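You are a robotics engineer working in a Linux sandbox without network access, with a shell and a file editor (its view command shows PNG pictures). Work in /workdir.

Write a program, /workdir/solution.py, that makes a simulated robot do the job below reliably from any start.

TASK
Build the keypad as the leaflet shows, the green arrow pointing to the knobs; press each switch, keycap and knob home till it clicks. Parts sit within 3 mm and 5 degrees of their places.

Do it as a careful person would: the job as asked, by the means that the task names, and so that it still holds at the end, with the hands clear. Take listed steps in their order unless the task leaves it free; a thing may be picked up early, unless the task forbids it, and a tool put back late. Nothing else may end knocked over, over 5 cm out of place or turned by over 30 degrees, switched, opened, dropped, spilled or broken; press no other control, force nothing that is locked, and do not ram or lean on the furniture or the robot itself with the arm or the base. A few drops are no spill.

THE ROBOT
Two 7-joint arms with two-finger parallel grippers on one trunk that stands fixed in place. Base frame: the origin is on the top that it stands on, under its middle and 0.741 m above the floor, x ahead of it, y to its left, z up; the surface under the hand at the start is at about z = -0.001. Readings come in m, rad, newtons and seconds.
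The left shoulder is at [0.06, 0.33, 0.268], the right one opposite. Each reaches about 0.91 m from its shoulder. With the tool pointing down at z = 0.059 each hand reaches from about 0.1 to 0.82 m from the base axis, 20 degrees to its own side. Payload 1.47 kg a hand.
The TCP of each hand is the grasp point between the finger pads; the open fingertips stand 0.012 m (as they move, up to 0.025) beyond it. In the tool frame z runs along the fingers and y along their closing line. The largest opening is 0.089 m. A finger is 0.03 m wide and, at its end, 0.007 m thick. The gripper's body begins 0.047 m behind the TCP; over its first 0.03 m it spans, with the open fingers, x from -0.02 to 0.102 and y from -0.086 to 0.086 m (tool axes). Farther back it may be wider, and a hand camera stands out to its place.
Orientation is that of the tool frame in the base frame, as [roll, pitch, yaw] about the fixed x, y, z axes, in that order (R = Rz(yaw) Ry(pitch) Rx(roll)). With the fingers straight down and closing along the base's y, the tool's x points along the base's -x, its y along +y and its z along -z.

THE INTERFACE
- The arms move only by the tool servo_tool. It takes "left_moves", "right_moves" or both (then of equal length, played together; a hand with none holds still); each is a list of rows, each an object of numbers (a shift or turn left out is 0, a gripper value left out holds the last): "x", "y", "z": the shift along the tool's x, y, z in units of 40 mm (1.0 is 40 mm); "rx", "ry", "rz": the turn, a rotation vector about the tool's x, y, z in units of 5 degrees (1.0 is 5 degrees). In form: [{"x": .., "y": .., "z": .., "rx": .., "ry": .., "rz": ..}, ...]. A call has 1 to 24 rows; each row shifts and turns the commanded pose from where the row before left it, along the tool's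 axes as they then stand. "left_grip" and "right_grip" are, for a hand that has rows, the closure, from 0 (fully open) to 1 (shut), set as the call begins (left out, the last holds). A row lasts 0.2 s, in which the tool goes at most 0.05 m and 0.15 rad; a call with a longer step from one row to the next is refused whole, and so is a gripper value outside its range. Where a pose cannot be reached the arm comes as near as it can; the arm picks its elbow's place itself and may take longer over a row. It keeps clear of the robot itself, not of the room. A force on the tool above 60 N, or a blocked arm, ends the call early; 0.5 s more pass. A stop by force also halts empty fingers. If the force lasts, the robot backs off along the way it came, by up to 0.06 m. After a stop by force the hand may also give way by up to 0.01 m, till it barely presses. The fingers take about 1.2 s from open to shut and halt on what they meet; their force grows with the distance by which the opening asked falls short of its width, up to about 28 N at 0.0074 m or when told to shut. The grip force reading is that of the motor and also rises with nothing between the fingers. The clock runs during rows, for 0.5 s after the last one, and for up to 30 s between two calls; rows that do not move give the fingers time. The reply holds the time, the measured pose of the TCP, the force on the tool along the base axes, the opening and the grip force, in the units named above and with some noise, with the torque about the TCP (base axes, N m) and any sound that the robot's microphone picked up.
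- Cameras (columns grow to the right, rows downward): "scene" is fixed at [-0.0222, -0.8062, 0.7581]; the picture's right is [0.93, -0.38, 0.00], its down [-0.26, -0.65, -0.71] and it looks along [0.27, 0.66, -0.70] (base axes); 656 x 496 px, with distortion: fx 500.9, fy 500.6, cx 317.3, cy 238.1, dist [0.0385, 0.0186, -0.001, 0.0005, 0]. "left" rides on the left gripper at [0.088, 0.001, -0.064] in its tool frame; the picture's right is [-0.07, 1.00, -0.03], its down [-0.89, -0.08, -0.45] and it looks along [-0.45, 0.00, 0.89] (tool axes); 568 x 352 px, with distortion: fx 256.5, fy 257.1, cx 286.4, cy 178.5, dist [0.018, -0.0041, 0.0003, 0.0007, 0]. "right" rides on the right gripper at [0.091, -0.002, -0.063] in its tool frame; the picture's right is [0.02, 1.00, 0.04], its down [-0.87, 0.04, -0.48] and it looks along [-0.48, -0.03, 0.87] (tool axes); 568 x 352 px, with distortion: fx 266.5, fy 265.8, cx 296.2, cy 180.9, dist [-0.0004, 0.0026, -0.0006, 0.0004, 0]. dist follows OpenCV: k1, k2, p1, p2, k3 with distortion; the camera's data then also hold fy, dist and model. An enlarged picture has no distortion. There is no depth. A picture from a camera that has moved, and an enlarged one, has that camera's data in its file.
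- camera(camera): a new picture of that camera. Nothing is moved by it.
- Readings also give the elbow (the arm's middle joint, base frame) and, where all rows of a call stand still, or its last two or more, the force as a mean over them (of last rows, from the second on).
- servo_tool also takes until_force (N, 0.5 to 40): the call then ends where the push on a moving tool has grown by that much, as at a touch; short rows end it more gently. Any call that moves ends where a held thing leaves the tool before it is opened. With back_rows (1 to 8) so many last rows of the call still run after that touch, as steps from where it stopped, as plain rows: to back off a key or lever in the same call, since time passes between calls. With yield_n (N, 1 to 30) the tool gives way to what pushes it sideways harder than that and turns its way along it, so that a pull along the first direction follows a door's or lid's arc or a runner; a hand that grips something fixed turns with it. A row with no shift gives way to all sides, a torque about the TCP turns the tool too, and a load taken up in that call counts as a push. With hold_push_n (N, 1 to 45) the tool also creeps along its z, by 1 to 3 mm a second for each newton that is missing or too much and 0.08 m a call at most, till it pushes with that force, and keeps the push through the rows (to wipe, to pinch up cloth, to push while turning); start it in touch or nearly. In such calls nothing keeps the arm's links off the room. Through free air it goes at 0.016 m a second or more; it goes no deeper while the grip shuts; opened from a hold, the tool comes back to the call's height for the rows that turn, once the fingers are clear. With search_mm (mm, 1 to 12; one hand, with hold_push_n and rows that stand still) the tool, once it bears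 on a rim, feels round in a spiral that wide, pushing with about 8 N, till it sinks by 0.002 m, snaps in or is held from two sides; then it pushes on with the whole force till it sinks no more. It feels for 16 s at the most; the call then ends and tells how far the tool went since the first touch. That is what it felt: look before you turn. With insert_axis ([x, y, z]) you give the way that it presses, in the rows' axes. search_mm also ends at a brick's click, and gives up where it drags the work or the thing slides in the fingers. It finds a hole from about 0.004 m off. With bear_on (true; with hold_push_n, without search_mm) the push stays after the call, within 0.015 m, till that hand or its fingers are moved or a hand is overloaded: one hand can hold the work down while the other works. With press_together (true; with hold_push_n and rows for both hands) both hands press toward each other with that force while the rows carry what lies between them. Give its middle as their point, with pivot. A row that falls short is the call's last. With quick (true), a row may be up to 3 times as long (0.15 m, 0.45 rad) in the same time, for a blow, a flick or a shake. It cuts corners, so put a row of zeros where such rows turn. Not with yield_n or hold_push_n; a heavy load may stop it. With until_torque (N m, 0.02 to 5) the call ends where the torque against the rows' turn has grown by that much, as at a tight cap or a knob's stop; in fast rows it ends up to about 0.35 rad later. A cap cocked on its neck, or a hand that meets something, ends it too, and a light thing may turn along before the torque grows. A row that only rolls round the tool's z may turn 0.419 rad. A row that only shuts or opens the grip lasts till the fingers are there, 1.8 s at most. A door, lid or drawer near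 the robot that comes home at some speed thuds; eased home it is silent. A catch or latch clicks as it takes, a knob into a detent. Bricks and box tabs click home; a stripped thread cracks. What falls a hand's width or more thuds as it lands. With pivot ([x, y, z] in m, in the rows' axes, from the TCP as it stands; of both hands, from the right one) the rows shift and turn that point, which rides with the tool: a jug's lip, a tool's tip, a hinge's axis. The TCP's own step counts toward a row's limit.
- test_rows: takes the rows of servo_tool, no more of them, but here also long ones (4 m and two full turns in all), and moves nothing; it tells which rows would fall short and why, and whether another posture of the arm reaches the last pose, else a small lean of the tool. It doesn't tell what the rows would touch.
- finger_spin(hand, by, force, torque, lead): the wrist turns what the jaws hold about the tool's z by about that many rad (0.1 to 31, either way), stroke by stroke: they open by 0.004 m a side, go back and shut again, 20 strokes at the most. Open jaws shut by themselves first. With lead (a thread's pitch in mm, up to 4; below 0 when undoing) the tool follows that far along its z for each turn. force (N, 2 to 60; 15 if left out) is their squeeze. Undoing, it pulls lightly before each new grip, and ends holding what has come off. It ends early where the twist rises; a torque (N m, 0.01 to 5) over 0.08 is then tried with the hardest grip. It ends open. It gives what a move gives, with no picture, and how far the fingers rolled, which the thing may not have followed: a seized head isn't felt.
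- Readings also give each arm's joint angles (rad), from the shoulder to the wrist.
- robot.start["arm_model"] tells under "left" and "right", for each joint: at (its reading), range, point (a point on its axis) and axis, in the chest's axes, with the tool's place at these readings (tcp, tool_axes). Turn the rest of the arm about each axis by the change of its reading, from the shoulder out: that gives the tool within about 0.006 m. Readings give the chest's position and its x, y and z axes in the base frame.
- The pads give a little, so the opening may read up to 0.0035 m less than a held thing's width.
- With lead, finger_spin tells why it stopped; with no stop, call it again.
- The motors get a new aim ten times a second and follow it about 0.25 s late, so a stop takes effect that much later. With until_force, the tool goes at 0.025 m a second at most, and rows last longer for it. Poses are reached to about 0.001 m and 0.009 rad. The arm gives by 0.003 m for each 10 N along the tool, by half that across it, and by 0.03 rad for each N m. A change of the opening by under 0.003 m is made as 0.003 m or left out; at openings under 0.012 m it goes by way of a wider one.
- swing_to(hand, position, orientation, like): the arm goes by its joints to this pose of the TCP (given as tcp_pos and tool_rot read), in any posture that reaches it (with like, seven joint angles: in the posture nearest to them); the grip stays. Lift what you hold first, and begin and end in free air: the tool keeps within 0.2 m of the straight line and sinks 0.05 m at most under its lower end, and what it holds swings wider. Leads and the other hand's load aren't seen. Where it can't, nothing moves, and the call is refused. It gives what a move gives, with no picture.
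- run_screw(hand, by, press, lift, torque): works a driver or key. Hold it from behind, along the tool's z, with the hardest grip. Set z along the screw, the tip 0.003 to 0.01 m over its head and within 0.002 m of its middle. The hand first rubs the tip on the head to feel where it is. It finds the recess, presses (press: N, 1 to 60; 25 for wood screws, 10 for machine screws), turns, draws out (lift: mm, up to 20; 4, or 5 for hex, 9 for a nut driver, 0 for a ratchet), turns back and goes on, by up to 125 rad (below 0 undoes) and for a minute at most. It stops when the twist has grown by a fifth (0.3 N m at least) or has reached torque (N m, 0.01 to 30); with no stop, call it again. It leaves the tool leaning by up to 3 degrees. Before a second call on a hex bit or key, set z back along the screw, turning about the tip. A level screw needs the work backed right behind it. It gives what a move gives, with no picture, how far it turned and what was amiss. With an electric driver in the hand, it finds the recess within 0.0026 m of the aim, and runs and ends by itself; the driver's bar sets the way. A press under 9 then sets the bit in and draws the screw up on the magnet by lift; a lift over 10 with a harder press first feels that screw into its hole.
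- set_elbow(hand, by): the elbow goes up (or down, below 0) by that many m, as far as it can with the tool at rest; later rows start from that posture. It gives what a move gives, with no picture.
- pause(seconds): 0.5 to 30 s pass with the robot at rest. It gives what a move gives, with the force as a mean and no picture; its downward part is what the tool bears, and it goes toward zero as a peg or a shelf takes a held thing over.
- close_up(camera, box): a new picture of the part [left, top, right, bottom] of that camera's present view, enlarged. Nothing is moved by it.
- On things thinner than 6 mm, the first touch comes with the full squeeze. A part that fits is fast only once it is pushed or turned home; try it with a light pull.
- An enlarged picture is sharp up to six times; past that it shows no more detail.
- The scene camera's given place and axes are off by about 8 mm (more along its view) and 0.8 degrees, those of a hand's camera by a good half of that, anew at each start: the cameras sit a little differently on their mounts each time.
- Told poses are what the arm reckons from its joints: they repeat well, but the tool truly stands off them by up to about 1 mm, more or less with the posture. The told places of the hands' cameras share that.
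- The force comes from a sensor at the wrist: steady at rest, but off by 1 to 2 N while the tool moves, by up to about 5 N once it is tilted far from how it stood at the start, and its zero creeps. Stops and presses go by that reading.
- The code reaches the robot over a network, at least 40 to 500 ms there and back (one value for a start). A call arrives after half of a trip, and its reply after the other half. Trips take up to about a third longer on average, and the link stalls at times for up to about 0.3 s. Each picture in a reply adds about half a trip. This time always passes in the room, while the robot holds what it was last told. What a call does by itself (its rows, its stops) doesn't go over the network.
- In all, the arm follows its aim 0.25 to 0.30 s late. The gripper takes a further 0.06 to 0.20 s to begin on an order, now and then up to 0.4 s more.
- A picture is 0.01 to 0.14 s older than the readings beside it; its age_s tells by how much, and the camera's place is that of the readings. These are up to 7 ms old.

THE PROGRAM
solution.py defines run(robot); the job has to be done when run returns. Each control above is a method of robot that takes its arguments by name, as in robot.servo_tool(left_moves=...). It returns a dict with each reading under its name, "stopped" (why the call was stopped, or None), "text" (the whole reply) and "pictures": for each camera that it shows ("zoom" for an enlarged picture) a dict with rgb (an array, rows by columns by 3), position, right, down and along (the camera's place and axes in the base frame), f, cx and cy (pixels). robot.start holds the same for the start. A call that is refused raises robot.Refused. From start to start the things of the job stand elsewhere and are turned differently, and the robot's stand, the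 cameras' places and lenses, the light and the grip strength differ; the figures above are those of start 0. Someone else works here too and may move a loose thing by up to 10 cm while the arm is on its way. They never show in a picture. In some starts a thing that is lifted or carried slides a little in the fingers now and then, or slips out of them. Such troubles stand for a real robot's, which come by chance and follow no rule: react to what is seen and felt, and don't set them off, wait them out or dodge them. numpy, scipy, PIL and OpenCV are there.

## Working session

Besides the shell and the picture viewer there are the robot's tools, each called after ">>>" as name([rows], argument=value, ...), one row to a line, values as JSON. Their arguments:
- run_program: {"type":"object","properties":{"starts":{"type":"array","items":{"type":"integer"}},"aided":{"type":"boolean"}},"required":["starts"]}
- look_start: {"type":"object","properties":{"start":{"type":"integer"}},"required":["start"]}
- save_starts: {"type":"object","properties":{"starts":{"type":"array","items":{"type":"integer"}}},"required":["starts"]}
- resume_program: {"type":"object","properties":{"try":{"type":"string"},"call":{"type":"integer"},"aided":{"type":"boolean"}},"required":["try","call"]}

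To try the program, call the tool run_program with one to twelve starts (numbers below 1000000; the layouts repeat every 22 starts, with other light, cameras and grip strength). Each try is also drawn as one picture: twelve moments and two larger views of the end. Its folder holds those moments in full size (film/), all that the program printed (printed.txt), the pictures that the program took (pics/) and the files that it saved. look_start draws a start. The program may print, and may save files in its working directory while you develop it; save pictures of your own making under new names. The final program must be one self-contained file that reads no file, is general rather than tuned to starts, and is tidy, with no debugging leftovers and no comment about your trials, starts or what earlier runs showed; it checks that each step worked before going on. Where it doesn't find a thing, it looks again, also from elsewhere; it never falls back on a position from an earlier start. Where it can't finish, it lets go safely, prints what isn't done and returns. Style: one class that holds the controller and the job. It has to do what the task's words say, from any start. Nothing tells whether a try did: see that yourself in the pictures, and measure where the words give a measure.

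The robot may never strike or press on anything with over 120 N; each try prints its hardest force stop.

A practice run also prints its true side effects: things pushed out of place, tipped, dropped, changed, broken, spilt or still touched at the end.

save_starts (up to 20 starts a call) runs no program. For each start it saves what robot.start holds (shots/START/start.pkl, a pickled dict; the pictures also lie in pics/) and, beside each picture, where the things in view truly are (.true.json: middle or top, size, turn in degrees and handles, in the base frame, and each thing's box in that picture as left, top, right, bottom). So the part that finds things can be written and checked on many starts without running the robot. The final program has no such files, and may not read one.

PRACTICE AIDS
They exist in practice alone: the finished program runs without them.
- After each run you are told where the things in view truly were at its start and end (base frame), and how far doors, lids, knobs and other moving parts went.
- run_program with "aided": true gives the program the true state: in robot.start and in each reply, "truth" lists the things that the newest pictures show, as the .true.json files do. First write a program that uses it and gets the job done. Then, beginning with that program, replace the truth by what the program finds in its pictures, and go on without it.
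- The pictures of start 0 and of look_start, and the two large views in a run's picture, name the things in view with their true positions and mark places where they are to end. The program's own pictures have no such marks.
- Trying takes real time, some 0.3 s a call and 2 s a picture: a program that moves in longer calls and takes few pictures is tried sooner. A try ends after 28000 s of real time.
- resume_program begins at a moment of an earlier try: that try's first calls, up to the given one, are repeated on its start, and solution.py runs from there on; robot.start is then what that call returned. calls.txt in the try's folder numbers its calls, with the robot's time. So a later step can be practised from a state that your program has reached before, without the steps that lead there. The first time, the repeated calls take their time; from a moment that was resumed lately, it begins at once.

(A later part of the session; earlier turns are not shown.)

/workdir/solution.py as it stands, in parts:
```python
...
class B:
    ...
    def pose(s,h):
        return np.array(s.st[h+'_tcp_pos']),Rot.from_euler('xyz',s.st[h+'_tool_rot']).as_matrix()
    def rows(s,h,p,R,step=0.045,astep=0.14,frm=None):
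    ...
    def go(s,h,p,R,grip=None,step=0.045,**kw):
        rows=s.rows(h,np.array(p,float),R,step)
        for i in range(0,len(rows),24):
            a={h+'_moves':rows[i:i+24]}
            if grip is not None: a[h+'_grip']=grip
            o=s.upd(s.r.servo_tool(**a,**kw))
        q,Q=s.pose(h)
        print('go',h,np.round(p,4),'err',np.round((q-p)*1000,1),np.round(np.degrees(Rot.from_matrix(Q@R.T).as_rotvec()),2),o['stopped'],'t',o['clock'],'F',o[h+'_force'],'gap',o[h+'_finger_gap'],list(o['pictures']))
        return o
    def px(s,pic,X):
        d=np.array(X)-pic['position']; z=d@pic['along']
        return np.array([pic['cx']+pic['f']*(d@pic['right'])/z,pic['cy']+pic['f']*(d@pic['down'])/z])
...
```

View /workdir/view/a.png

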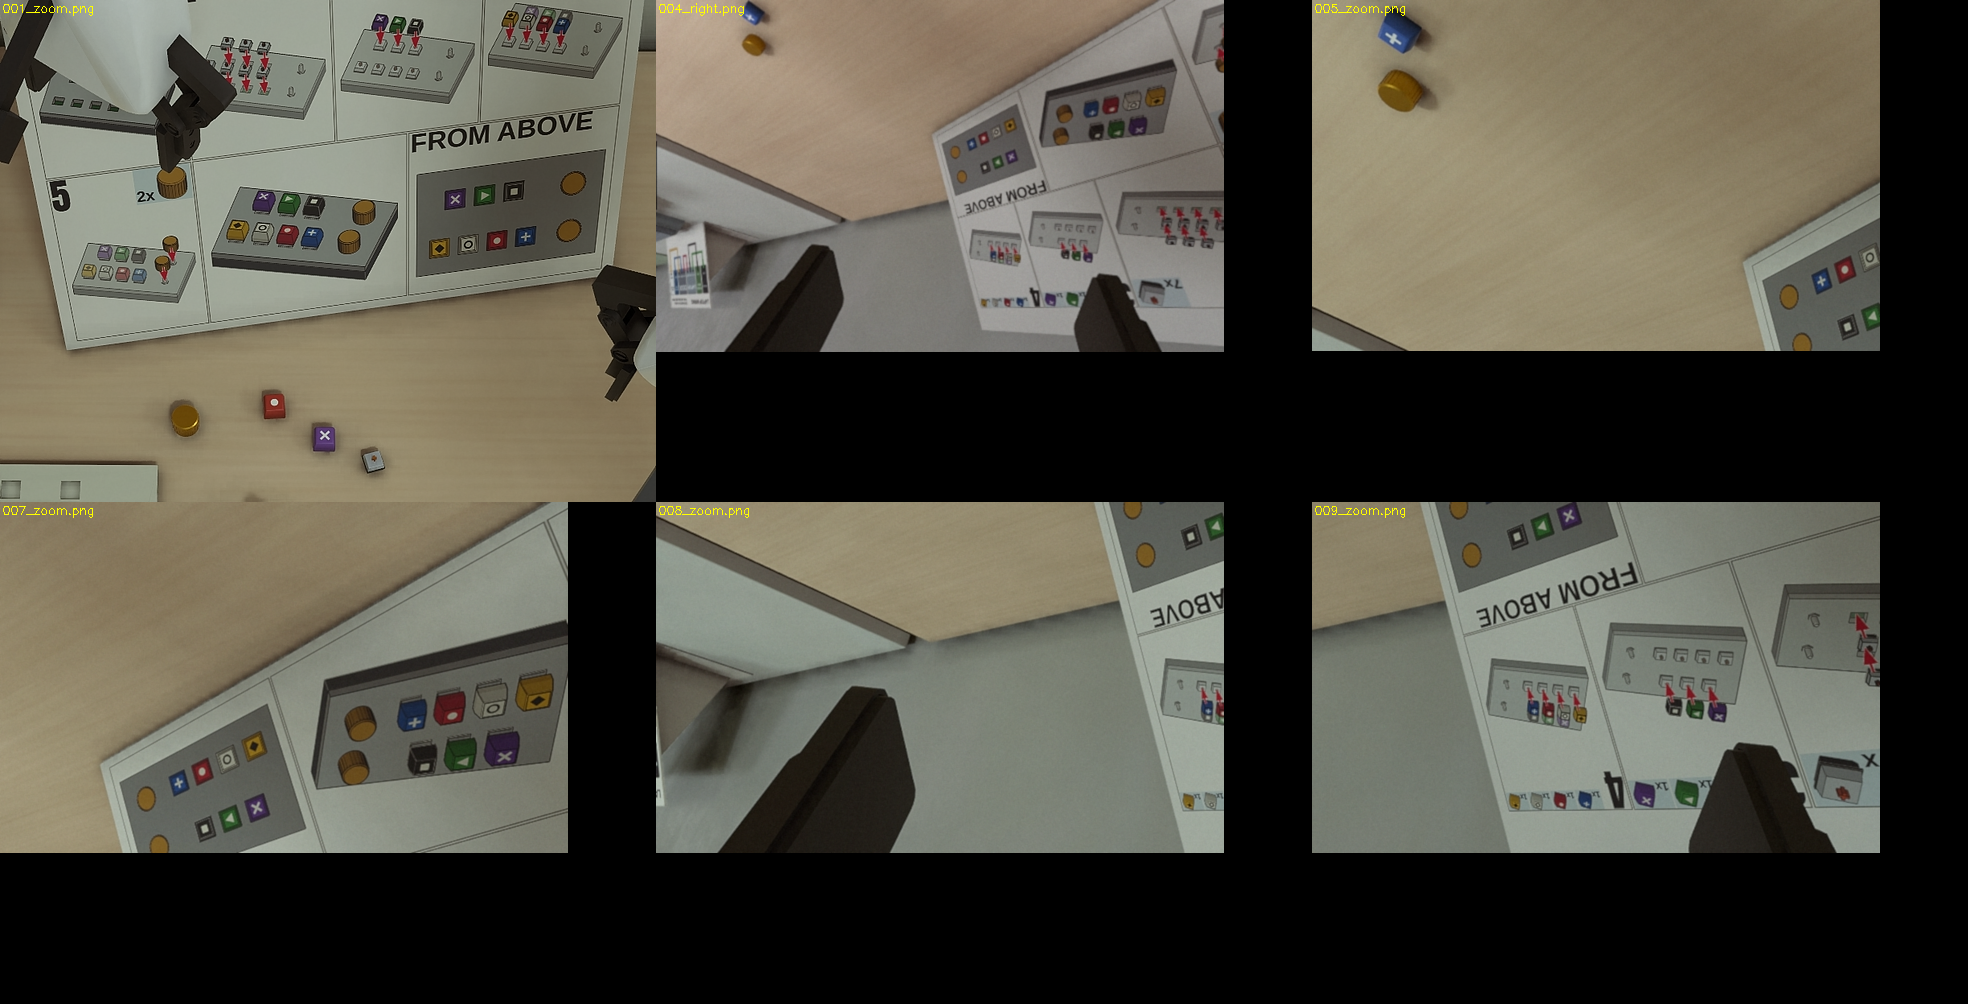

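View /workdir/view/b.png

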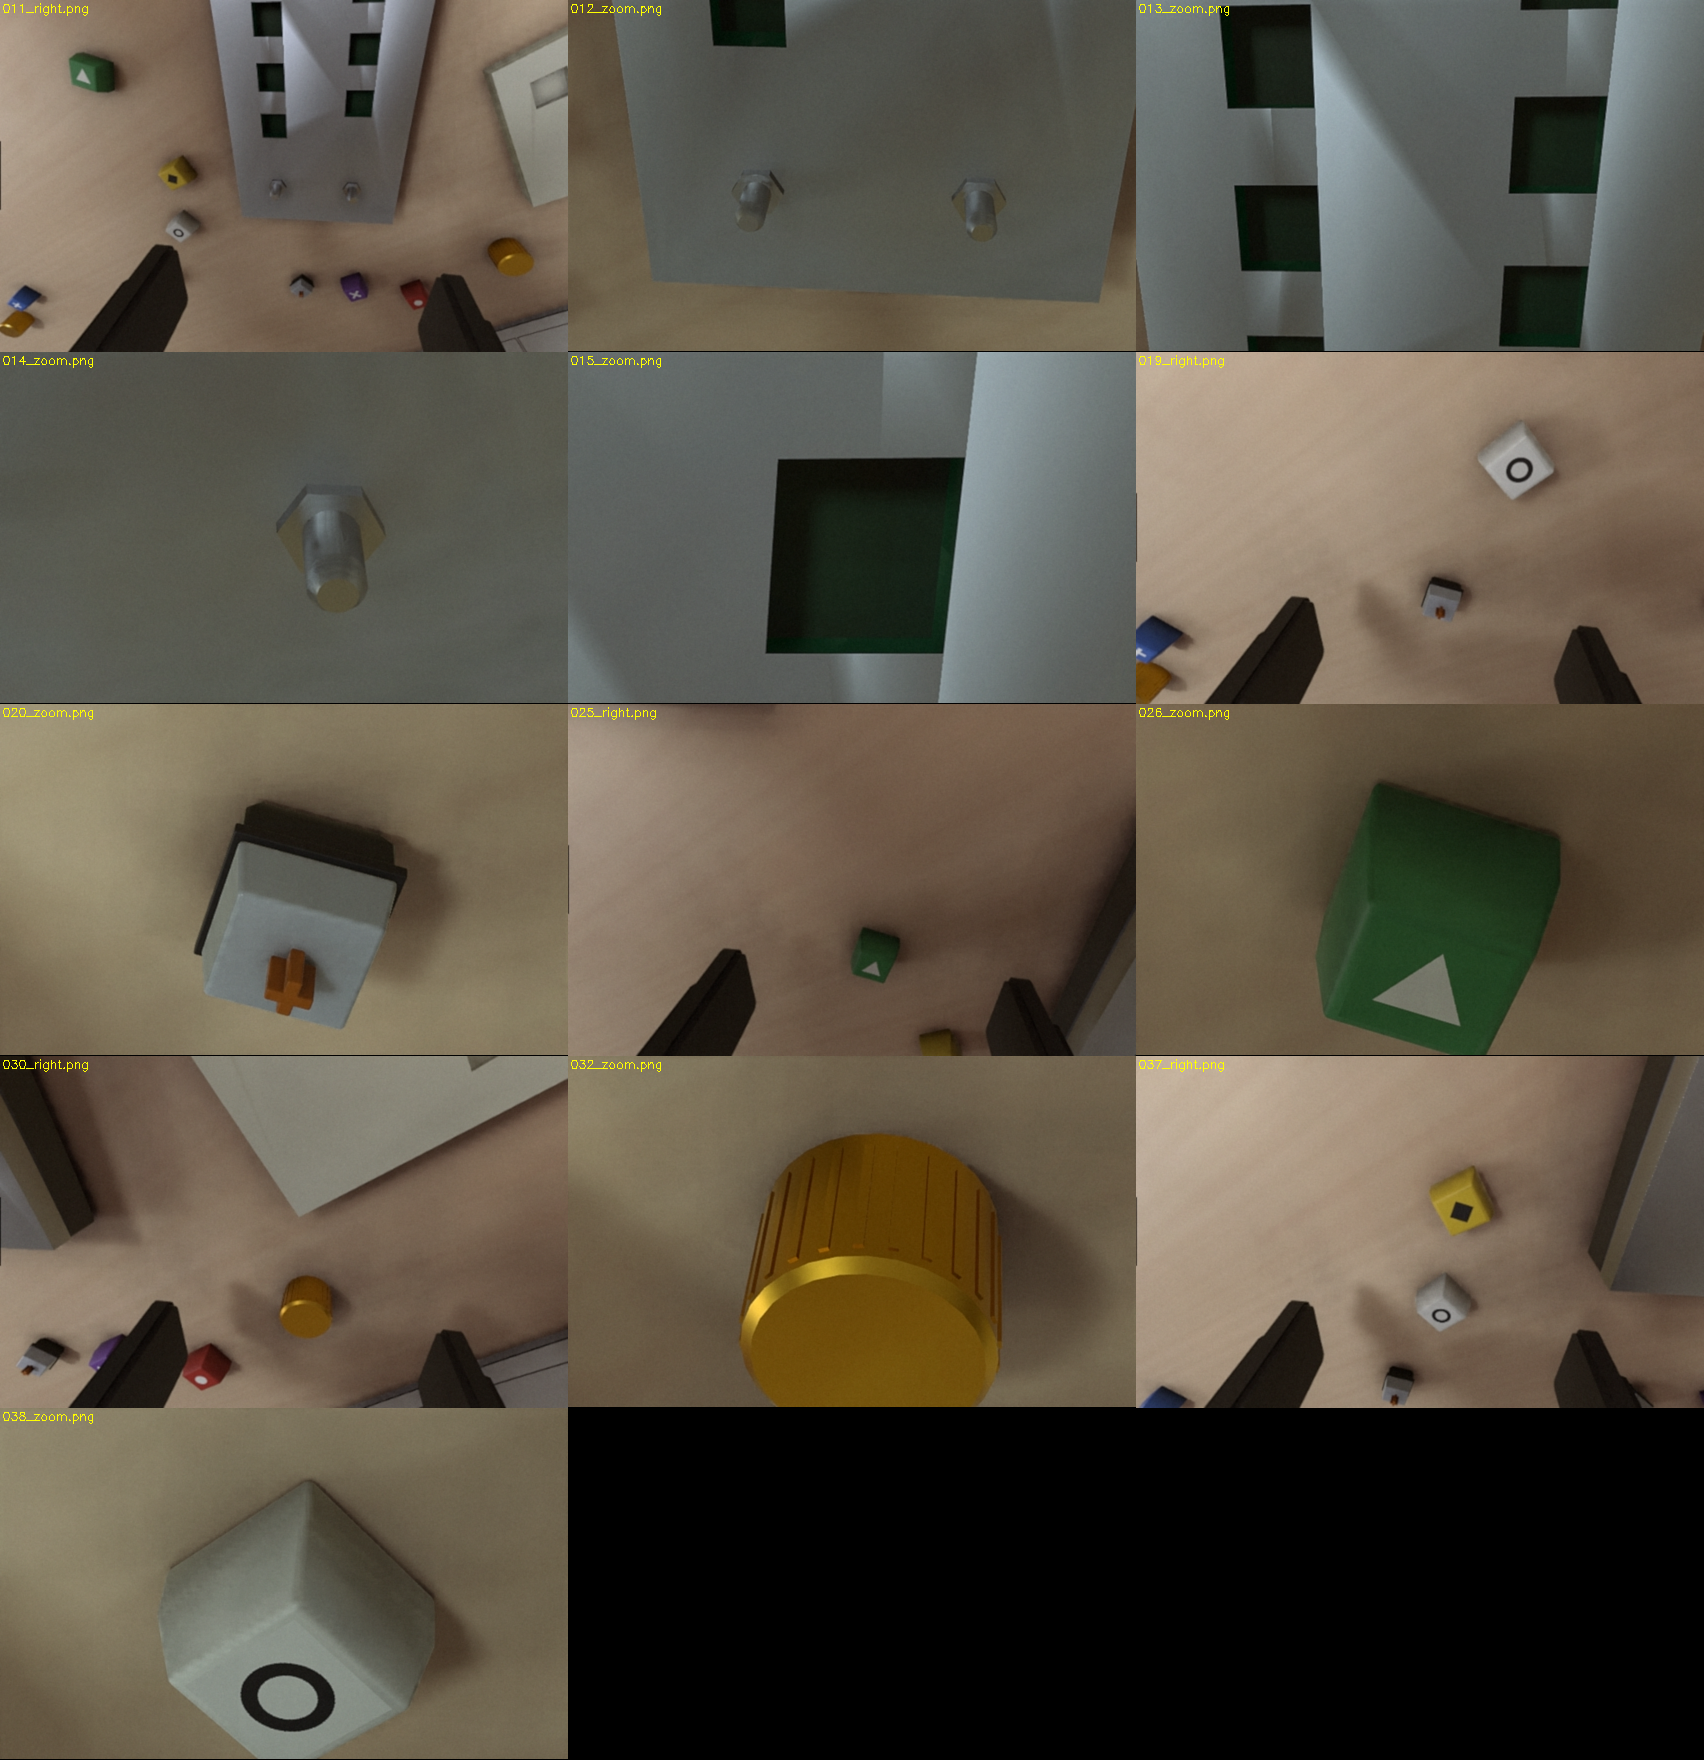

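```bash
cd /workdir; cat > dev/base.py <<'E'
import numpy as np, cv2, pickle
from scipy.spatial.transform import Rotation as Rot
def Rz(a): return Rot.from_euler('z',a).as_matrix()
def Ry(a): return Rot.from_euler('y',a).as_matrix()
def Rx(a): return Rot.from_euler('x',a).as_matrix()
DOWN=np.diag([-1.,1.,-1.])
def tool(yaw,tilt=0): return Rz(yaw)@np.diag([1.,-1,-1])@Ry(tilt)
LOG=open('log.txt','w')
np.set_printoptions(suppress=True,linewidth=200)
def log(*a): print(*a,file=LOG,flush=True)
class B:
    def __init__(s,robot):
        s.r=robot; s.st=dict(robot.start); s.n=0; s.pics=[]
        s.cmd={h:s.pose(h) for h in('left','right')}
    def upd(s,o):
        s.st.update(o); return o
    def pose(s,h):
        return np.array(s.st[h+'_tcp_pos']),Rot.from_euler('xyz',s.st[h+'_tool_rot']).as_matrix()
    def rows(s,h,p,R,step=0.045,astep=0.14,frm=None):
        p0,R0=frm or s.cmd[h]
        w=Rot.from_matrix(R0.T@R).as_rotvec()
        n=max(1,int(np.ceil(max(np.linalg.norm(p-p0)/step,np.linalg.norm(w)/astep))))
        out=[];Rc=R0
        for i in range(n):
            d=Rc.T@(p-p0)/n/0.04; r=np.degrees(w/n)/5
            out.append(dict(zip(('x','y','z','rx','ry','rz'),map(float,[*d,*r]))))
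            Rc=Rc@Rot.from_rotvec(w/n).as_matrix()
        return out
    def rep(s,h,o,tag=''):
        p,R=s.cmd[h]; q,Q=s.pose(h)
        extra=[l for l in o['text'].split('\n') if not l.startswith(('clock','left_','right_','chest'))]
        log(tag,h,np.round(q*1000,1),'err',np.round((q-p)*1000,1),np.round(np.degrees(Rot.from_matrix(Q@R.T).as_rotvec()),2),o['stopped'],'t',o['clock'],'F',o[h+'_force'],'T',o[h+'_wrist_torque'],'gap',o[h+'_finger_gap'],o[h+'_grasp_force'],extra)
    def go(s,h,p,R,grip=None,step=0.045,still=0,**kw):
        p=np.array(p,float)
        rows=s.rows(h,p,R,step)+[{}]*still
        for i in range(0,len(rows),24):
            a={h+'_moves':rows[i:i+24]}
            if grip is not None: a[h+'_grip']=grip
            o=s.upd(s.r.servo_tool(**a,**kw))
        s.cmd[h]=(p,R)
        s.rep(h,o,'go')
        return o
    def pause(s,h,t=0.5):
        o=s.upd(s.r.pause(seconds=t)); s.rep(h,o,'pause'); return o
    def px(s,pic,X):
        d=np.array(X)-pic['position']; z=d@pic['along']
        return np.array([pic['cx']+pic['f']*(d@pic['right'])/z,pic['cy']+pic['f']*(d@pic['down'])/z])
    def keep(s,h,p,tag,box=None):
        s.pics.append(dict(p,hand=h,tag=tag,box=box,pose=s.pose(h) if h!='scene' else None,gap=s.st.get(h+'_finger_gap'),q=s.st.get(h+'_joint angles'))); return p
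    def cam(s,h,tag=''):
        o=s.r.camera(camera=h); s.truth=o.get('truth')
        return s.keep(h,o['pictures'][h],tag)
    def zoom(s,cam,pic,X,k,tag=''):
        H,W=pic['rgb'].shape[:2]; u=s.px(pic,X); w,h=W/k/2,H/k/2
        u=np.clip(u,[w,h],[W-w,H-h]); box=[int(u[0]-w),int(u[1]-h),int(u[0]+w),int(u[1]+h)]
        return s.keep(cam,s.r.close_up(camera=cam,box=box)['pictures']['zoom'],tag,box)
    def save(s): pickle.dump(s.pics,open('pics.pkl','wb'))
E
cat dev/base.py > solution.py; cat >> solution.py <<'E'
def run(robot):
    b=B(robot); h='right'
    T=robot.start['truth']
    T=T['things'] if isinstance(T,dict) else T
    o=b.go('left',[0.35,0.4,0.3],DOWN)
    c=np.array([t for t in T if 'case' in t['name']][0]['centre'])
    R=tool(np.pi)
    p=c+[0.05,0,0.09]
    b.go(h,p,R); b.pause(h); b.pause(h); b.pause(h,2)
    for i in range(6): p=p+[0.0003,0,0]; b.go(h,p,R)
    for i in range(6): p=p-[0.0003,0,0]; b.go(h,p,R)
    for i in range(4): p=p+[0,0.0003,0]; b.go(h,p,R)
    for i in range(4): p=p-[0,0,0.003]; b.go(h,p,R)
    for i in range(2): b.go(h,p,R)
    o=robot.test_rows(right_moves=b.rows(h,np.array([0.1,-0.25,0.03]),R,step=0.1)); log(o)
    o=robot.test_rows(right_moves=b.rows(h,np.array([0.3,-0.25,0.03]),R,step=0.1)); log(o)
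    o=robot.test_rows(right_moves=b.rows(h,np.array([0.0,0.0,0.03]),R,step=0.05)); log(o)
    o=robot.test_rows(right_moves=b.rows(h,np.array([0.3,0.7,0.03]),R,step=0.2)); log(o)
    o=robot.camera(camera=h); log([k for k in o])
    for yaw,tilt,d in[(180,0,.17),(180,25,.17),(135,10,.15),(90,0,.16),(90,25,.22),(45,10,.15),(0,0,.17),(0,25,.17)]:
        R=tool(np.radians(yaw),np.radians(tilt))
        p=c-R@(np.array([0.09,0,-0.063])+d*np.array([-0.42,0,0.9]))
        b.go(h,p,R,still=1); b.pause(h); log(b.st[h+'_joint angles'])
        pic=b.cam(h,'case')
        b.zoom(h,pic,c+[-0.02,0,0.005],2,'case')
    R=tool(np.radians(90)); p=np.array([0.3,-0.33,0.06])
    b.go(h,p,R)
    for g in(0,0.4,0.6,0.7,0.8,0.85,1):
        b.go(h,p,R,grip=g)
        pic=b.cam(h,'fing')
        if g>0.5: b.zoom(h,pic,p-[0,0,0.01],3,'fing')
        if g in (0,0.6,0.8,1):
            b.go(h,p-[0,0,0.03],R)
            b.go(h,p-[0,0,0.07],R,until_force=3,step=0.002); b.pause(h)
            b.cmd[h]=b.pose(h)
            b.go(h,p,R)
    b.save()
E
```

```text
(no output)
```

>>> run_program(starts=[5], aided=true)

```text
start 5: the program ran to its end; ended at 95 s after 100 calls; force stops 0; side effects: none; picture: runs/005_start5/film.png
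truly, at the start (base frame, m): keypad case middle [0.232, -0.102, 0.01], turned 3.0 degrees; key switch middle [0.251, 0.227, 0.0], turned -168.0 degrees; purple keycap middle [0.387, -0.062, -0.001], turned -57.0 degrees; key switch middle [0.392, -0.105, 0.0], turned 50.0 degrees; green keycap middle [0.232, -0.231, -0.001], turned 165.0 degrees; key switch middle [0.124, 0.006, 0.0], turned -178.0 degrees; black keycap middle [0.357, -0.467, -0.001], turned -48.0 degrees; key switch middle [0.401, -0.218, 0.0], turned 77.0 degrees; yellow keycap middle [0.294, -0.193, -0.001], turned 121.0 degrees; key switch middle [0.251, 0.28, 0.0], turned -32.0 degrees; white keycap middle [0.34, -0.197, -0.001], turned 44.0 degrees; key switch middle [0.104, 0.072, 0.0], turned 151.0 degrees; red keycap middle [0.388, -0.014, -0.001], turned -52.0 degrees; key switch middle [0.138, 0.251, 0.0], turned 170.0 degrees; blue keycap middle [0.447, -0.369, -0.001], turned 43.0 degrees; brass knob middle [0.337, 0.036, 0.0], turned 157.0 degrees
truly, at the end (base frame, m): keypad case middle [0.243, -0.121, 0.01], turned 24.0 degrees; key switch middle [0.251, 0.227, 0.0], turned -168.0 degrees; purple keycap middle [0.387, -0.062, -0.001], turned -57.0 degrees; key switch middle [0.392, -0.105, 0.0], turned 50.0 degrees; green keycap middle [0.232, -0.231, -0.001], turned 165.0 degrees; key switch middle [0.124, 0.006, 0.0], turned -178.0 degrees; black keycap middle [0.357, -0.467, -0.001], turned -48.0 degrees; key switch middle [0.401, -0.218, 0.0], turned 77.0 degrees; yellow keycap middle [0.294, -0.193, -0.001], turned 121.0 degrees; key switch middle [0.251, 0.28, 0.0], turned -32.0 degrees; white keycap middle [0.34, -0.197, -0.001], turned 44.0 degrees; key switch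 middle [0.104, 0.072, 0.0], turned 151.0 degrees; red keycap middle [0.388, -0.014, -0.001], turned -52.0 degrees; key switch middle [0.138, 0.251, 0.0], turned 170.0 degrees; blue keycap middle [0.447, -0.369, -0.001], turned 43.0 degrees; brass knob middle [0.337, 0.036, 0.0], turned 157.0 degrees
```

```bash
cd /workdir; d=$(ls -d runs/* | tail -1); ls $d; cut -c1-420 $d/log.txt | sed 's/T \[[^]]*\] //'
```

```text
calls.txt
film
film.png
log.txt
pics
pics.pkl
printed.txt
solution.py
go left [351.7 391.3 300.4] err [ 1.7 -8.7  0.4] [-0.38 -0.    0.09] stopped in row 7 (left hand): the arm was blocked (forearm on something outside); the commanded pose is now the measured one t 3.1 F [0.0, -0.2, 0.3] gap 0.0889 0.1 ["left joints allow a turn about the tool's z of: [1.222, -6.283]", 'the left forearm leant on something, up to 62 N', 'hardest press of base, trunk or arm so far: 61
go right [ 281.5 -101.7   99.6] err [-0.5  0.3 -0.4] [-0.32  0.11  0.09] None t 5.2 F [0.6, 0.6, -0.1] gap 0.0889 0.1 ["right joints allow a turn about the tool's z of: [5.411, -1.571]", 'hardest press of base, trunk or arm so far: 61 N', 'stops so far: 1']
pause right [ 282.  -101.8   99.9] err [-0.   0.2 -0.1] [-0.03 -0.    0.09] None t 6.3 F [0.3, 0.2, -0.1] gap 0.0889 0.1 ['hardest press of base, trunk or arm so far: 61 N', 'stops so far: 1']
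pause right [ 282.  -101.8   99.9] err [-0.   0.2 -0.1] [-0.03 -0.    0.09] None t 7.5 F [0.2, 0.4, 0.0] gap 0.0889 0.2 ['hardest press of base, trunk or arm so far: 61 N', 'stops so far: 1']
pause right [ 282.  -101.8   99.9] err [-0.   0.2 -0.1] [-0.03 -0.    0.09] None t 10.1 F [0.1, 0.5, -0.2] gap 0.0889 0.1 ['hardest press of base, trunk or arm so far: 61 N', 'stops so far: 1']
go right [ 282.  -101.8   99.9] err [-0.3  0.2 -0.1] [-0.03 -0.    0.09] None t 11.0 F [0.1, 0.5, -0.1] gap 0.0889 0.0 ["right joints allow a turn about the tool's z of: [5.411, -1.571]", 'hardest press of base, trunk or arm so far: 61 N', 'stops so far: 1']
go right [ 282.9 -101.4  100.1] err [0.3 0.6 0.1] [-0.03 -0.    0.09] None t 11.9 F [0.0, 0.3, -0.1] gap 0.0889 0.0 ["right joints allow a turn about the tool's z of: [5.411, -1.571]", 'hardest press of base, trunk or arm so far: 61 N', 'stops so far: 1']
go right [ 282.8 -101.5  100. ] err [-0.1  0.5  0. ] [-0.09 -0.    0.09] None t 12.8 F [-0.2, 0.2, 0.0] gap 0.0889 0.1 ["right joints allow a turn about the tool's z of: [5.411, -1.571]", 'hardest press of base, trunk or arm so far: 61 N', 'stops so far: 1']
go right [ 282.9 -101.5  100. ] err [-0.3  0.5  0. ] [-0.09 -0.    0.09] None t 13.7 F [0.0, 0.3, 0.0] gap 0.0889 0.0 ["right joints allow a turn about the tool's z of: [5.411, -1.571]", 'hardest press of base, trunk or arm so far: 61 N', 'stops so far: 1']
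go right [ 282.9 -101.5  100. ] err [-0.6  0.5  0. ] [-0.09 -0.    0.09] None t 14.6 F [0.0, 0.3, 0.1] gap 0.0889 0.1 ["right joints allow a turn about the tool's z of: [5.411, -1.571]", 'hardest press of base, trunk or arm so far: 61 N', 'stops so far: 1']
go right [ 284.5 -101.5  100. ] err [0.7 0.5 0. ] [-0.03 -0.    0.09] None t 15.5 F [0.2, 0.4, 0.2] gap 0.0889 0.1 ["right joints allow a turn about the tool's z of: [5.411, -1.571]", 'hardest press of base, trunk or arm so far: 61 N', 'stops so far: 1']
go right [ 284.4 -101.6   99.9] err [ 0.9  0.4 -0.1] [-0.09 -0.    0.09] None t 16.4 F [0.3, 0.2, 0.1] gap 0.0889 0.1 ["right joints allow a turn about the tool's z of: [5.411, -1.571]", 'hardest press of base, trunk or arm so far: 61 N', 'stops so far: 1']
go right [ 283.  -101.1  100. ] err [-0.2  0.9  0. ] [-0.09 -0.    0.09] None t 17.2 F [0.3, 0.0, 0.0] gap 0.0889 0.1 ["right joints allow a turn about the tool's z of: [5.411, -1.571]", 'hardest press of base, trunk or arm so far: 61 N', 'stops so far: 1']
go right [ 283.1 -101.   100. ] err [0.2 1.  0. ] [-0.09 -0.    0.09] None t 18.1 F [0.6, 0.1, 0.2] gap 0.0889 0.0 ["right joints allow a turn about the tool's z of: [5.411, -1.571]", 'hardest press of base, trunk or arm so far: 61 N', 'stops so far: 1']
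go right [ 283.1 -101.   100. ] err [0.5 1.  0. ] [-0.09 -0.    0.09] None t 19.0 F [0.5, 0.1, 0.1] gap 0.0889 0.0 ["right joints allow a turn about the tool's z of: [5.411, -1.571]", 'hardest press of base, trunk or arm so far: 61 N', 'stops so far: 1']
go right [ 283.1 -101.   100. ] err [0.8 1.  0. ] [-0.09 -0.    0.09] None t 19.9 F [0.5, 0.2, 0.0] gap 0.0889 0.0 ["right joints allow a turn about the tool's z of: [5.411, -1.571]", 'hardest press of base, trunk or arm so far: 61 N', 'stops so far: 1']
go right [ 282.1 -102.    99.6] err [ 0.1  0.  -0.4] [-0.09  0.11 -0.02] None t 20.9 F [0.6, -0.1, 0.1] gap 0.0889 0.1 ["right joints allow a turn about the tool's z of: [5.411, -1.571]", 'hardest press of base, trunk or arm so far: 61 N', 'stops so far: 1']
go right [ 282.3 -100.5  100.1] err [0.3 1.2 0.1] [-0.09 -0.    0.09] None t 21.8 F [1.0, 0.0, 0.1] gap 0.0889 0.0 ["right joints allow a turn about the tool's z of: [5.411, -1.571]", 'hardest press of base, trunk or arm so far: 61 N', 'stops so far: 1']
go right [ 282.1 -101.1   99.6] err [ 0.1  0.3 -0.4] [-0.09 -0.    0.09] None t 22.7 F [0.7, 0.0, -0.2] gap 0.0889 0.2 ["right joints allow a turn about the tool's z of: [5.411, -1.571]", 'hardest press of base, trunk or arm so far: 61 N', 'stops so far: 1']
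go right [ 282.5 -100.   100. ] err [0.5 1.1 0. ] [-0.09 -0.    0.09] None t 23.6 F [1.0, -0.2, -0.6] gap 0.0889 0.1 ["right joints allow a turn about the tool's z of: [5.411, -1.571]", 'hardest press of base, trunk or arm so far: 61 N', 'stops so far: 1']
go right [ 282.1 -100.6   99.5] err [ 0.1  0.2 -0.5] [-0.09 -0.    0.09] None t 24.5 F [0.5, 0.0, -0.4] gap 0.0889 0.0 ["right joints allow a turn about the tool's z of: [5.411, -1.571]", 'hardest press of base, trunk or arm so far: 61 N', 'stops so far: 1']
go right [ 282.3 -100.5   97.3] err [0.3 0.3 0.3] [-0.09  0.11  0.09] None t 25.4 F [0.4, 0.1, -0.1] gap 0.0889 0.2 ["right joints allow a turn about the tool's z of: [5.411, -1.571]", 'hardest press of base, trunk or arm so far: 61 N', 'stops so far: 1']
go right [ 282.6 -100.6   93.9] err [ 0.6  0.2 -0.1] [-0.09  0.11 -0.02] None t 26.3 F [0.0, 0.1, -0.1] gap 0.0889 0.1 ["right joints allow a turn about the tool's z of: [5.411, -1.571]", 'hardest press of base, trunk or arm so far: 61 N', 'stops so far: 1']
go right [ 282.5 -100.2   91. ] err [0.5 0.6 0. ] [-0.09  0.11 -0.02] None t 27.2 F [0.2, -0.4, 0.0] gap 0.0889 0.1 ["right joints allow a turn about the tool's z of: [5.411, -1.571]", 'hardest press of base, trunk or arm so far: 61 N', 'stops so far: 1']
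go right [ 282.7 -100.2   87.7] err [ 0.7  0.6 -0.3] [-0.09  0.11 -0.02] None t 28.2 F [-0.1, 0.2, -0.1] gap 0.0889 0.0 ["right joints allow a turn about the tool's z of: [5.411, -1.571]", 'hardest press of base, trunk or arm so far: 61 N', 'stops so far: 1']
go right [ 282.8 -100.1   87.9] err [ 0.8  0.7 -0.1] [-0.03  0.   -0.02] None t 29.1 F [-0.1, 0.2, -0.1] gap 0.0889 0.0 ["right joints allow a turn about the tool's z of: [5.411, -1.571]", 'hardest press of base, trunk or arm so far: 61 N', 'stops so far: 1']
go right [ 282.8 -100.1   87.8] err [ 0.8  0.7 -0.2] [-0.09 -0.    0.09] None t 29.9 F [-0.1, 0.1, 0.0] gap 0.0889 0.0 ["right joints allow a turn about the tool's z of: [5.411, -1.571]", 'hardest press of base, trunk or arm so far: 61 N', 'stops so far: 1']
{'stopped': None, 'text': 'right hand would fall short: row 2, 3 (row 2: joint 4 at its end (1 is at the shoulder); short by 0.008 m and 0.0 rad; no clear posture reaches the last pose from here)', 'right hand would fall short': 'row 2, 3 (row 2: joint 4 at its end (1 is at the shoulder); short by 0.008 m and 0.0 rad; no clear posture reaches the last pose from here)', 'truth': [{'name': 'keypad case', 'centre': [0.2
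{'stopped': None, 'text': 'every row is in reach', 'every row is in reach': '', 'truth': [{'name': 'keypad case', 'centre': [0.232, -0.102, 0.01], 'size': [0.156, 0.095, 0.035], 'yaw': 3.0, 'tilt': 0, 'foot_top_z': [-0.008, 0.027]}, {'name': 'key switch', 'centre': [0.251, 0.227, 0.0], 'size': [0.015, 0.015, 0.016], 'yaw': -168.0, 'tilt': 0, 'foot_top_z': [-0.008, 0.008]}, {'name': 'purple keycap', 'centre': [0.387, 
{'stopped': None, 'text': "right hand would fall short: row 5, 6, 7 (row 5: the arm would meet the robot's body; short by 0.012 m and 0.0 rad; no clear posture reaches the last pose from here)", 'right hand would fall short': "row 5, 6, 7 (row 5: the arm would meet the robot's body; short by 0.012 m and 0.0 rad; no clear posture reaches the last pose from here)", 'truth': [{'name': 'keypad case', 'centre': [0.232, -0
{'stopped': None, 'text': 'right hand would fall short: row 3, 4, 5 (row 3: the arm is stretched; short by 0.025 m and 0.0 rad; no clear posture reaches the last pose from here)', 'right hand would fall short': 'row 3, 4, 5 (row 3: the arm is stretched; short by 0.025 m and 0.0 rad; no clear posture reaches the last pose from here)', 'truth': [{'name': 'keypad case', 'centre': [0.232, -0.102, 0.01], 'size': [0.156, 0
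['stopped', 'text', 'taken', 'truth', 'pictures']
go right [ 250.6 -101.1   99.8] err [ 0.   0.9 -0.2] [-0.03 -0.    0.09] None t 32.1 F [0.6, 0.1, -0.2] gap 0.0889 0.1 ["right joints allow a turn about the tool's z of: [6.109, -1.571]", 'hardest press of base, trunk or arm so far: 61 N', 'stops so far: 1']
pause right [ 250.8 -101.1   99.8] err [ 0.2  0.9 -0.2] [-0.09 -0.    0.09] None t 33.2 F [0.5, 0.3, -0.3] gap 0.0889 0.0 ['hardest press of base, trunk or arm so far: 61 N', 'stops so far: 1']
[1.717, -0.552, -0.909, 2.784, -0.602, 0.819, -1.815]
go right [ 287.6 -101.3   83.6] err [ 0.7  0.7 -0.1] [ 0.19  0.1  -0.18] None t 35.4 F [0.0, 0.2, 0.5] gap 0.0889 0.0 ["right joints allow a turn about the tool's z of: [5.76, -1.396]", 'hardest press of base, trunk or arm so far: 61 N', 'stops so far: 1']
pause right [ 287.4 -101.6   83.5] err [ 0.5  0.4 -0.2] [ 0.08 -0.02 -0.13] None t 36.5 F [0.0, 0.2, 0.3] gap 0.0889 0.0 ['hardest press of base, trunk or arm so far: 61 N', 'stops so far: 1']
[2.265, -0.459, -1.632, 2.456, -0.208, 1.019, -2.29]
go right [ 259.8 -129.2   76.1] err [ 0.2  0.4 -0.1] [-0.13 -0.16 -0.02] None t 39.1 F [0.2, 0.2, -0.5] gap 0.0889 0.2 ["right joints allow a turn about the tool's z of: [5.061, -2.094]", 'hardest press of base, trunk or arm so far: 61 N', 'stops so far: 1']
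pause right [ 259.9 -129.1   76.1] err [ 0.3  0.5 -0.1] [-0.16 -0.13  0.11] None t 40.3 F [0.3, 0.1, -0.5] gap 0.0889 0.1 ['hardest press of base, trunk or arm so far: 61 N', 'stops so far: 1']
[1.47, -0.483, -0.895, 2.869, -0.342, 0.644, -1.44]
go right [ 232.4 -124.2   90.5] err [ 0.4  0.6 -0.5] [ 0.    0.02 -0.05] None t 42.9 F [0.4, 0.3, -0.1] gap 0.0889 0.1 ["right joints allow a turn about the tool's z of: [4.538, -3.142]", 'hardest press of base, trunk or arm so far: 61 N', 'stops so far: 1']
pause right [ 232.3 -124.3   90.4] err [ 0.3  0.5 -0.6] [-0.    0.02  0.07] None t 44.0 F [0.3, 0.4, 0.0] gap 0.0889 0.1 ['hardest press of base, trunk or arm so far: 61 N', 'stops so far: 1']
[1.241, -0.499, -0.429, 2.913, -0.309, 0.712, -0.476]
go right [ 231.8 -155.8  132.8] err [-0.2  1.1 -0.6] [0.1  0.08 0.16] None t 46.2 F [0.2, 0.4, -0.1] gap 0.0889 0.2 ["right joints allow a turn about the tool's z of: [4.712, -2.793]", 'hardest press of base, trunk or arm so far: 61 N', 'stops so far: 1']
pause right [ 232.  -155.8  132.9] err [ 0.   1.1 -0.5] [-0.02  0.08  0.11] None t 47.4 F [0.4, 0.4, -0.2] gap 0.0889 0.1 ['hardest press of base, trunk or arm so far: 61 N', 'stops so far: 1']
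[0.955, -1.136, -0.707, 3.149, -0.361, 0.798, -0.815]
go right [ 204.4 -128.8   75.6] err [ 0.   0.8 -0.6] [-0.16 -0.28  0.27] None t 50.0 F [0.1, 0.2, -0.2] gap 0.0889 0.1 ["right joints allow a turn about the tool's z of: [3.142, -4.014]", 'hardest press of base, trunk or arm so far: 61 N', 'stops so far: 1']
pause right [ 204.5 -128.8   75.8] err [ 0.1  0.8 -0.4] [-0.08 -0.2   0.29] None t 51.1 F [0.4, 0.0, -0.2] gap 0.0889 0.1 ['hardest press of base, trunk or arm so far: 61 N', 'stops so far: 1']
[1.424, -0.752, -0.716, 3.1, -0.857, 0.646, 0.723]
go right [ 213.5 -101.4   99.5] err [ 0.1  0.6 -0.5] [-0.03 -0.23 -0.11] None t 53.7 F [0.2, 0.6, -0.4] gap 0.0889 0.1 ["right joints allow a turn about the tool's z of: [2.967, -4.887]", 'hardest press of base, trunk or arm so far: 61 N', 'stops so far: 1']
pause right [ 213.5 -101.6   99.4] err [ 0.1  0.4 -0.6] [-0.03 -0.23 -0.  ] None t 54.8 F [0.2, 0.6, -0.3] gap 0.0889 0.0 ['hardest press of base, trunk or arm so far: 61 N', 'stops so far: 1']
[1.538, -0.55, -0.628, 2.873, -0.457, 0.78, 1.319]
go right [ 177.3 -101.8   83.5] err [ 0.2  0.2 -0.2] [ 0.19 -0.21  0.2 ] None t 57.0 F [0.4, 0.4, -0.1] gap 0.0889 0.1 ["right joints allow a turn about the tool's z of: [1.396, -5.236]", 'hardest press of base, trunk or arm so far: 61 N', 'stops so far: 1']
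pause right [ 177.5 -101.6   83.7] err [ 0.4  0.4 -0. ] [ 0.29 -0.1   0.14] None t 58.2 F [0.5, 0.2, -0.1] gap 0.0889 0.1 ['hardest press of base, trunk or arm so far: 61 N', 'stops so far: 1']
[1.454, -0.545, -0.133, 3.035, -0.813, 0.709, 1.983]
go right [ 208.3 -157.4   77.9] err [-91.7 172.6  17.9] [ 14.56 -14.63 -66.23] None t 61.3 F [0.7, 0.3, -0.4] gap 0.0889 0.0 ['right hand out of reach, approached as far as the arm can: row 4 (row 4: joint 4 at its end (1 is at the shoulder); short by 0.023 m and 0.14 rad)', "right joints allow a turn about the tool's z of: [1.396, -4.538]", 'hardest press of base, trunk or arm so far: 61 N', '
go right [ 208.6 -157.5   78. ] err [-91.4 172.5  18. ] [ 14.53 -14.91 -66.32] None t 62.2 F [0.6, 0.2, -0.3] gap 0.0889 0.1 ["right joints allow a turn about the tool's z of: [1.396, -4.538]", 'hardest press of base, trunk or arm so far: 61 N', 'stops so far: 1']
go right [ 218.1 -156.    49.1] err [-81.9 174.   19.1] [ 14.47 -14.78 -66.2 ] None t 63.3 F [0.3, 0.6, 0.2] gap 0.0889 0.0 ["right joints allow a turn about the tool's z of: [0.873, -4.538]", 'hardest press of base, trunk or arm so far: 61 N', 'stops so far: 1']
go right [ 223.8 -153.6   34.4] err [-76.2 176.4  44.4] [ 14.73 -14.6  -66.21] stopped in row 11 (right hand): the force on the tool changed by as much as was asked; the commanded pose now lies on the row's line, as far along as the tool got t 66.2 F [0.2, 0.1, 0.4] gap 0.0889 0.0 ["right joints allow a turn about the tool's z of: [1.571, -4.538]", 'hardest press of base, trunk or arm so far: 61 
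pause right [ 223.8 -153.6   34.5] err [-76.2 176.4  44.5] [ 14.66 -14.7  -66.23] None t 67.3 F [0.3, 0.3, 0.1] gap 0.0889 0.2 ['hardest press of base, trunk or arm so far: 61 N', 'stops so far: 1']
go right [ 226.  -159.7   35.6] err [-74.  170.3 -24.4] [ 14.03 -14.02 -64.01] None t 68.2 F [0.9, 0.3, -0.2] gap 0.0889 0.0 ["right hand out of reach, approached as far as the arm can: row 1 (row 1: the arm would meet the robot's body; short by 0.015 m and 0.087 rad)", "right joints allow a turn about the tool's z of: [0.175, -4.538]", 'hardest press of base, trunk or arm so far: 61 N', 'stops s
go right [ 226.1 -158.2   39.3] err [-73.9 171.8 -20.7] [ 14.75 -13.55 -63.89] None t 69.7 F [-0.5, 3.1, 10.7] gap 0.0543 3.0 ["right joints allow a turn about the tool's z of: [0.175, -4.538]", 'hardest press of base, trunk or arm so far: 61 N', 'stops so far: 1']
go right [ 225.9 -158.2   38.2] err [-74.1 171.8 -21.8] [ 14.38 -14.15 -63.88] None t 71.2 F [-0.2, 3.0, 7.8] gap 0.0372 2.4 ["right joints allow a turn about the tool's z of: [0.175, -4.538]", 'hardest press of base, trunk or arm so far: 61 N', 'stops so far: 1']
go right [ 238.3 -157.8   17.8] err [-61.7 172.2 -12.2] [ 13.99 -15.46 -64.06] None t 72.6 F [0.9, -5.8, 40.0] gap 0.0455 12.0 ["right joints allow a turn about the tool's z of: [1.745, -4.887]", 'hardest press of base, trunk or arm so far: 61 N', 'stops so far: 1']
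go right [ 238.9 -159.5   18.7] err [-61.1 170.5  28.7] [ 13.81 -16.09 -64.04] stopped in row 2 (right hand): the force on the tool changed by as much as was asked; the commanded pose now lies on the row's line, as far along as the tool got t 73.7 F [0.0, -1.3, 5.0] gap 0.0387 0.1 ["right joints allow a turn about the tool's z of: [1.745, -4.712]", 'hardest press of base, trunk or arm so far: 61 N
pause right [ 238.9 -159.5   18.6] err [-61.1 170.5  28.6] [ 13.88 -15.98 -63.97] None t 74.9 F [-0.2, -1.2, 3.4] gap 0.0393 0.1 ['hardest press of base, trunk or arm so far: 61 N', 'stops so far: 1']
go right [ 300.1 -329.3   59.7] err [ 0.1  0.7 -0.3] [0.11 0.38 0.18] None t 77.7 F [0.2, 0.2, 0.2] gap 0.0356 0.1 ["right joints allow a turn about the tool's z of: [5.061, -2.443]", 'hardest press of base, trunk or arm so far: 61 N', 'stops so far: 1']
go right [ 300.2 -329.3   59.6] err [ 0.2  0.7 -0.4] [-0.    0.44  0.13] None t 78.8 F [0.2, 0.1, 0.1] gap 0.0268 0.0 ["right joints allow a turn about the tool's z of: [5.061, -2.443]", 'hardest press of base, trunk or arm so far: 61 N', 'stops so far: 1']
go right [ 300.2 -329.3   59.6] err [ 0.2  0.7 -0.4] [-0.    0.44  0.13] None t 80.4 F [0.3, 0.1, 0.3] gap 0.0177 0.0 ["right joints allow a turn about the tool's z of: [5.061, -2.443]", 'hardest press of base, trunk or arm so far: 61 N', 'stops so far: 1']
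go right [ 299.6 -329.7   29. ] err [-0.4  0.3 -1. ] [-0.    0.49  0.13] None t 81.7 F [0.2, 0.3, 0.1] gap 0.0177 0.0 ["right joints allow a turn about the tool's z of: [4.887, -2.269]", 'hardest press of base, trunk or arm so far: 61 N', 'stops so far: 1']
go right [ 299.9 -330.    17.1] err [-0.1  0.  27.1] [-0.    0.44  0.13] stopped in row 9 (right hand): the force on the tool changed by as much as was asked; the commanded pose now lies on the row's line, as far along as the tool got t 84.2 F [0.3, 0.3, 0.4] gap 0.0177 0.0 ["right joints allow a turn about the tool's z of: [4.887, -2.269]", 'hardest press of base, trunk or arm so far: 61 N', 'st
pause right [ 299.9 -330.    17.1] err [-0.1  0.  27.1] [-0.    0.44  0.13] None t 85.3 F [0.3, 0.0, 0.1] gap 0.0177 0.1 ['hardest press of base, trunk or arm so far: 61 N', 'stops so far: 1']
go right [ 299.3 -329.2   60.4] err [-0.7  0.8  0.4] [-0.11 -0.49  0.18] None t 86.2 F [0.5, -0.2, 0.5] gap 0.0177 0.1 ["right joints allow a turn about the tool's z of: [5.061, -2.443]", 'hardest press of base, trunk or arm so far: 61 N', 'stops so far: 1']
go right [ 299.5 -329.4   60.3] err [-0.5  0.6  0.3] [-0.11 -0.38  0.18] None t 87.3 F [0.7, -0.2, 0.4] gap 0.0135 0.1 ["right joints allow a turn about the tool's z of: [5.061, -2.443]", 'hardest press of base, trunk or arm so far: 61 N', 'stops so far: 1']
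go right [ 299.5 -329.4   60.3] err [-0.5  0.6  0.3] [-0.11 -0.38  0.18] None t 89.1 F [0.5, -0.1, 0.3] gap 0.0 20.5 ["right joints allow a turn about the tool's z of: [5.061, -2.443]", 'hardest press of base, trunk or arm so far: 61 N', 'stops so far: 1']
go right [ 299.9 -329.3   29.7] err [-0.1  0.7 -0.3] [-0.11 -0.32  0.24] None t 90.4 F [0.7, 0.2, -0.2] gap 0.0 20.6 ["right joints allow a turn about the tool's z of: [4.887, -2.269]", 'hardest press of base, trunk or arm so far: 61 N', 'stops so far: 1']
go right [ 300.3 -329.8   16.4] err [ 0.3  0.2 26.4] [-0.23 -0.32  0.24] stopped in row 9 (right hand): the force on the tool changed by as much as was asked; the commanded pose now lies on the row's line, as far along as the tool got t 93.0 F [0.9, -0.4, 0.5] gap 0.0 20.2 ["right joints allow a turn about the tool's z of: [3.665, -2.269]", 'hardest press of base, trunk or arm so far: 61 N', 'stop
pause right [ 300.2 -329.6   16.4] err [ 0.2  0.4 26.4] [-0.17 -0.38  0.18] None t 94.1 F [0.5, -0.5, 0.6] gap 0.0 20.3 ['hardest press of base, trunk or arm so far: 61 N', 'stops so far: 1']
go right [ 300.2 -330.    59.8] err [ 0.2  0.  -0.2] [ 0.11 -0.03 -0.27] None t 95.1 F [0.2, -0.1, 0.1] gap 0.0 20.2 ["right joints allow a turn about the tool's z of: [5.061, -2.443]", 'hardest press of base, trunk or arm so far: 61 N', 'stops so far: 1']
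```

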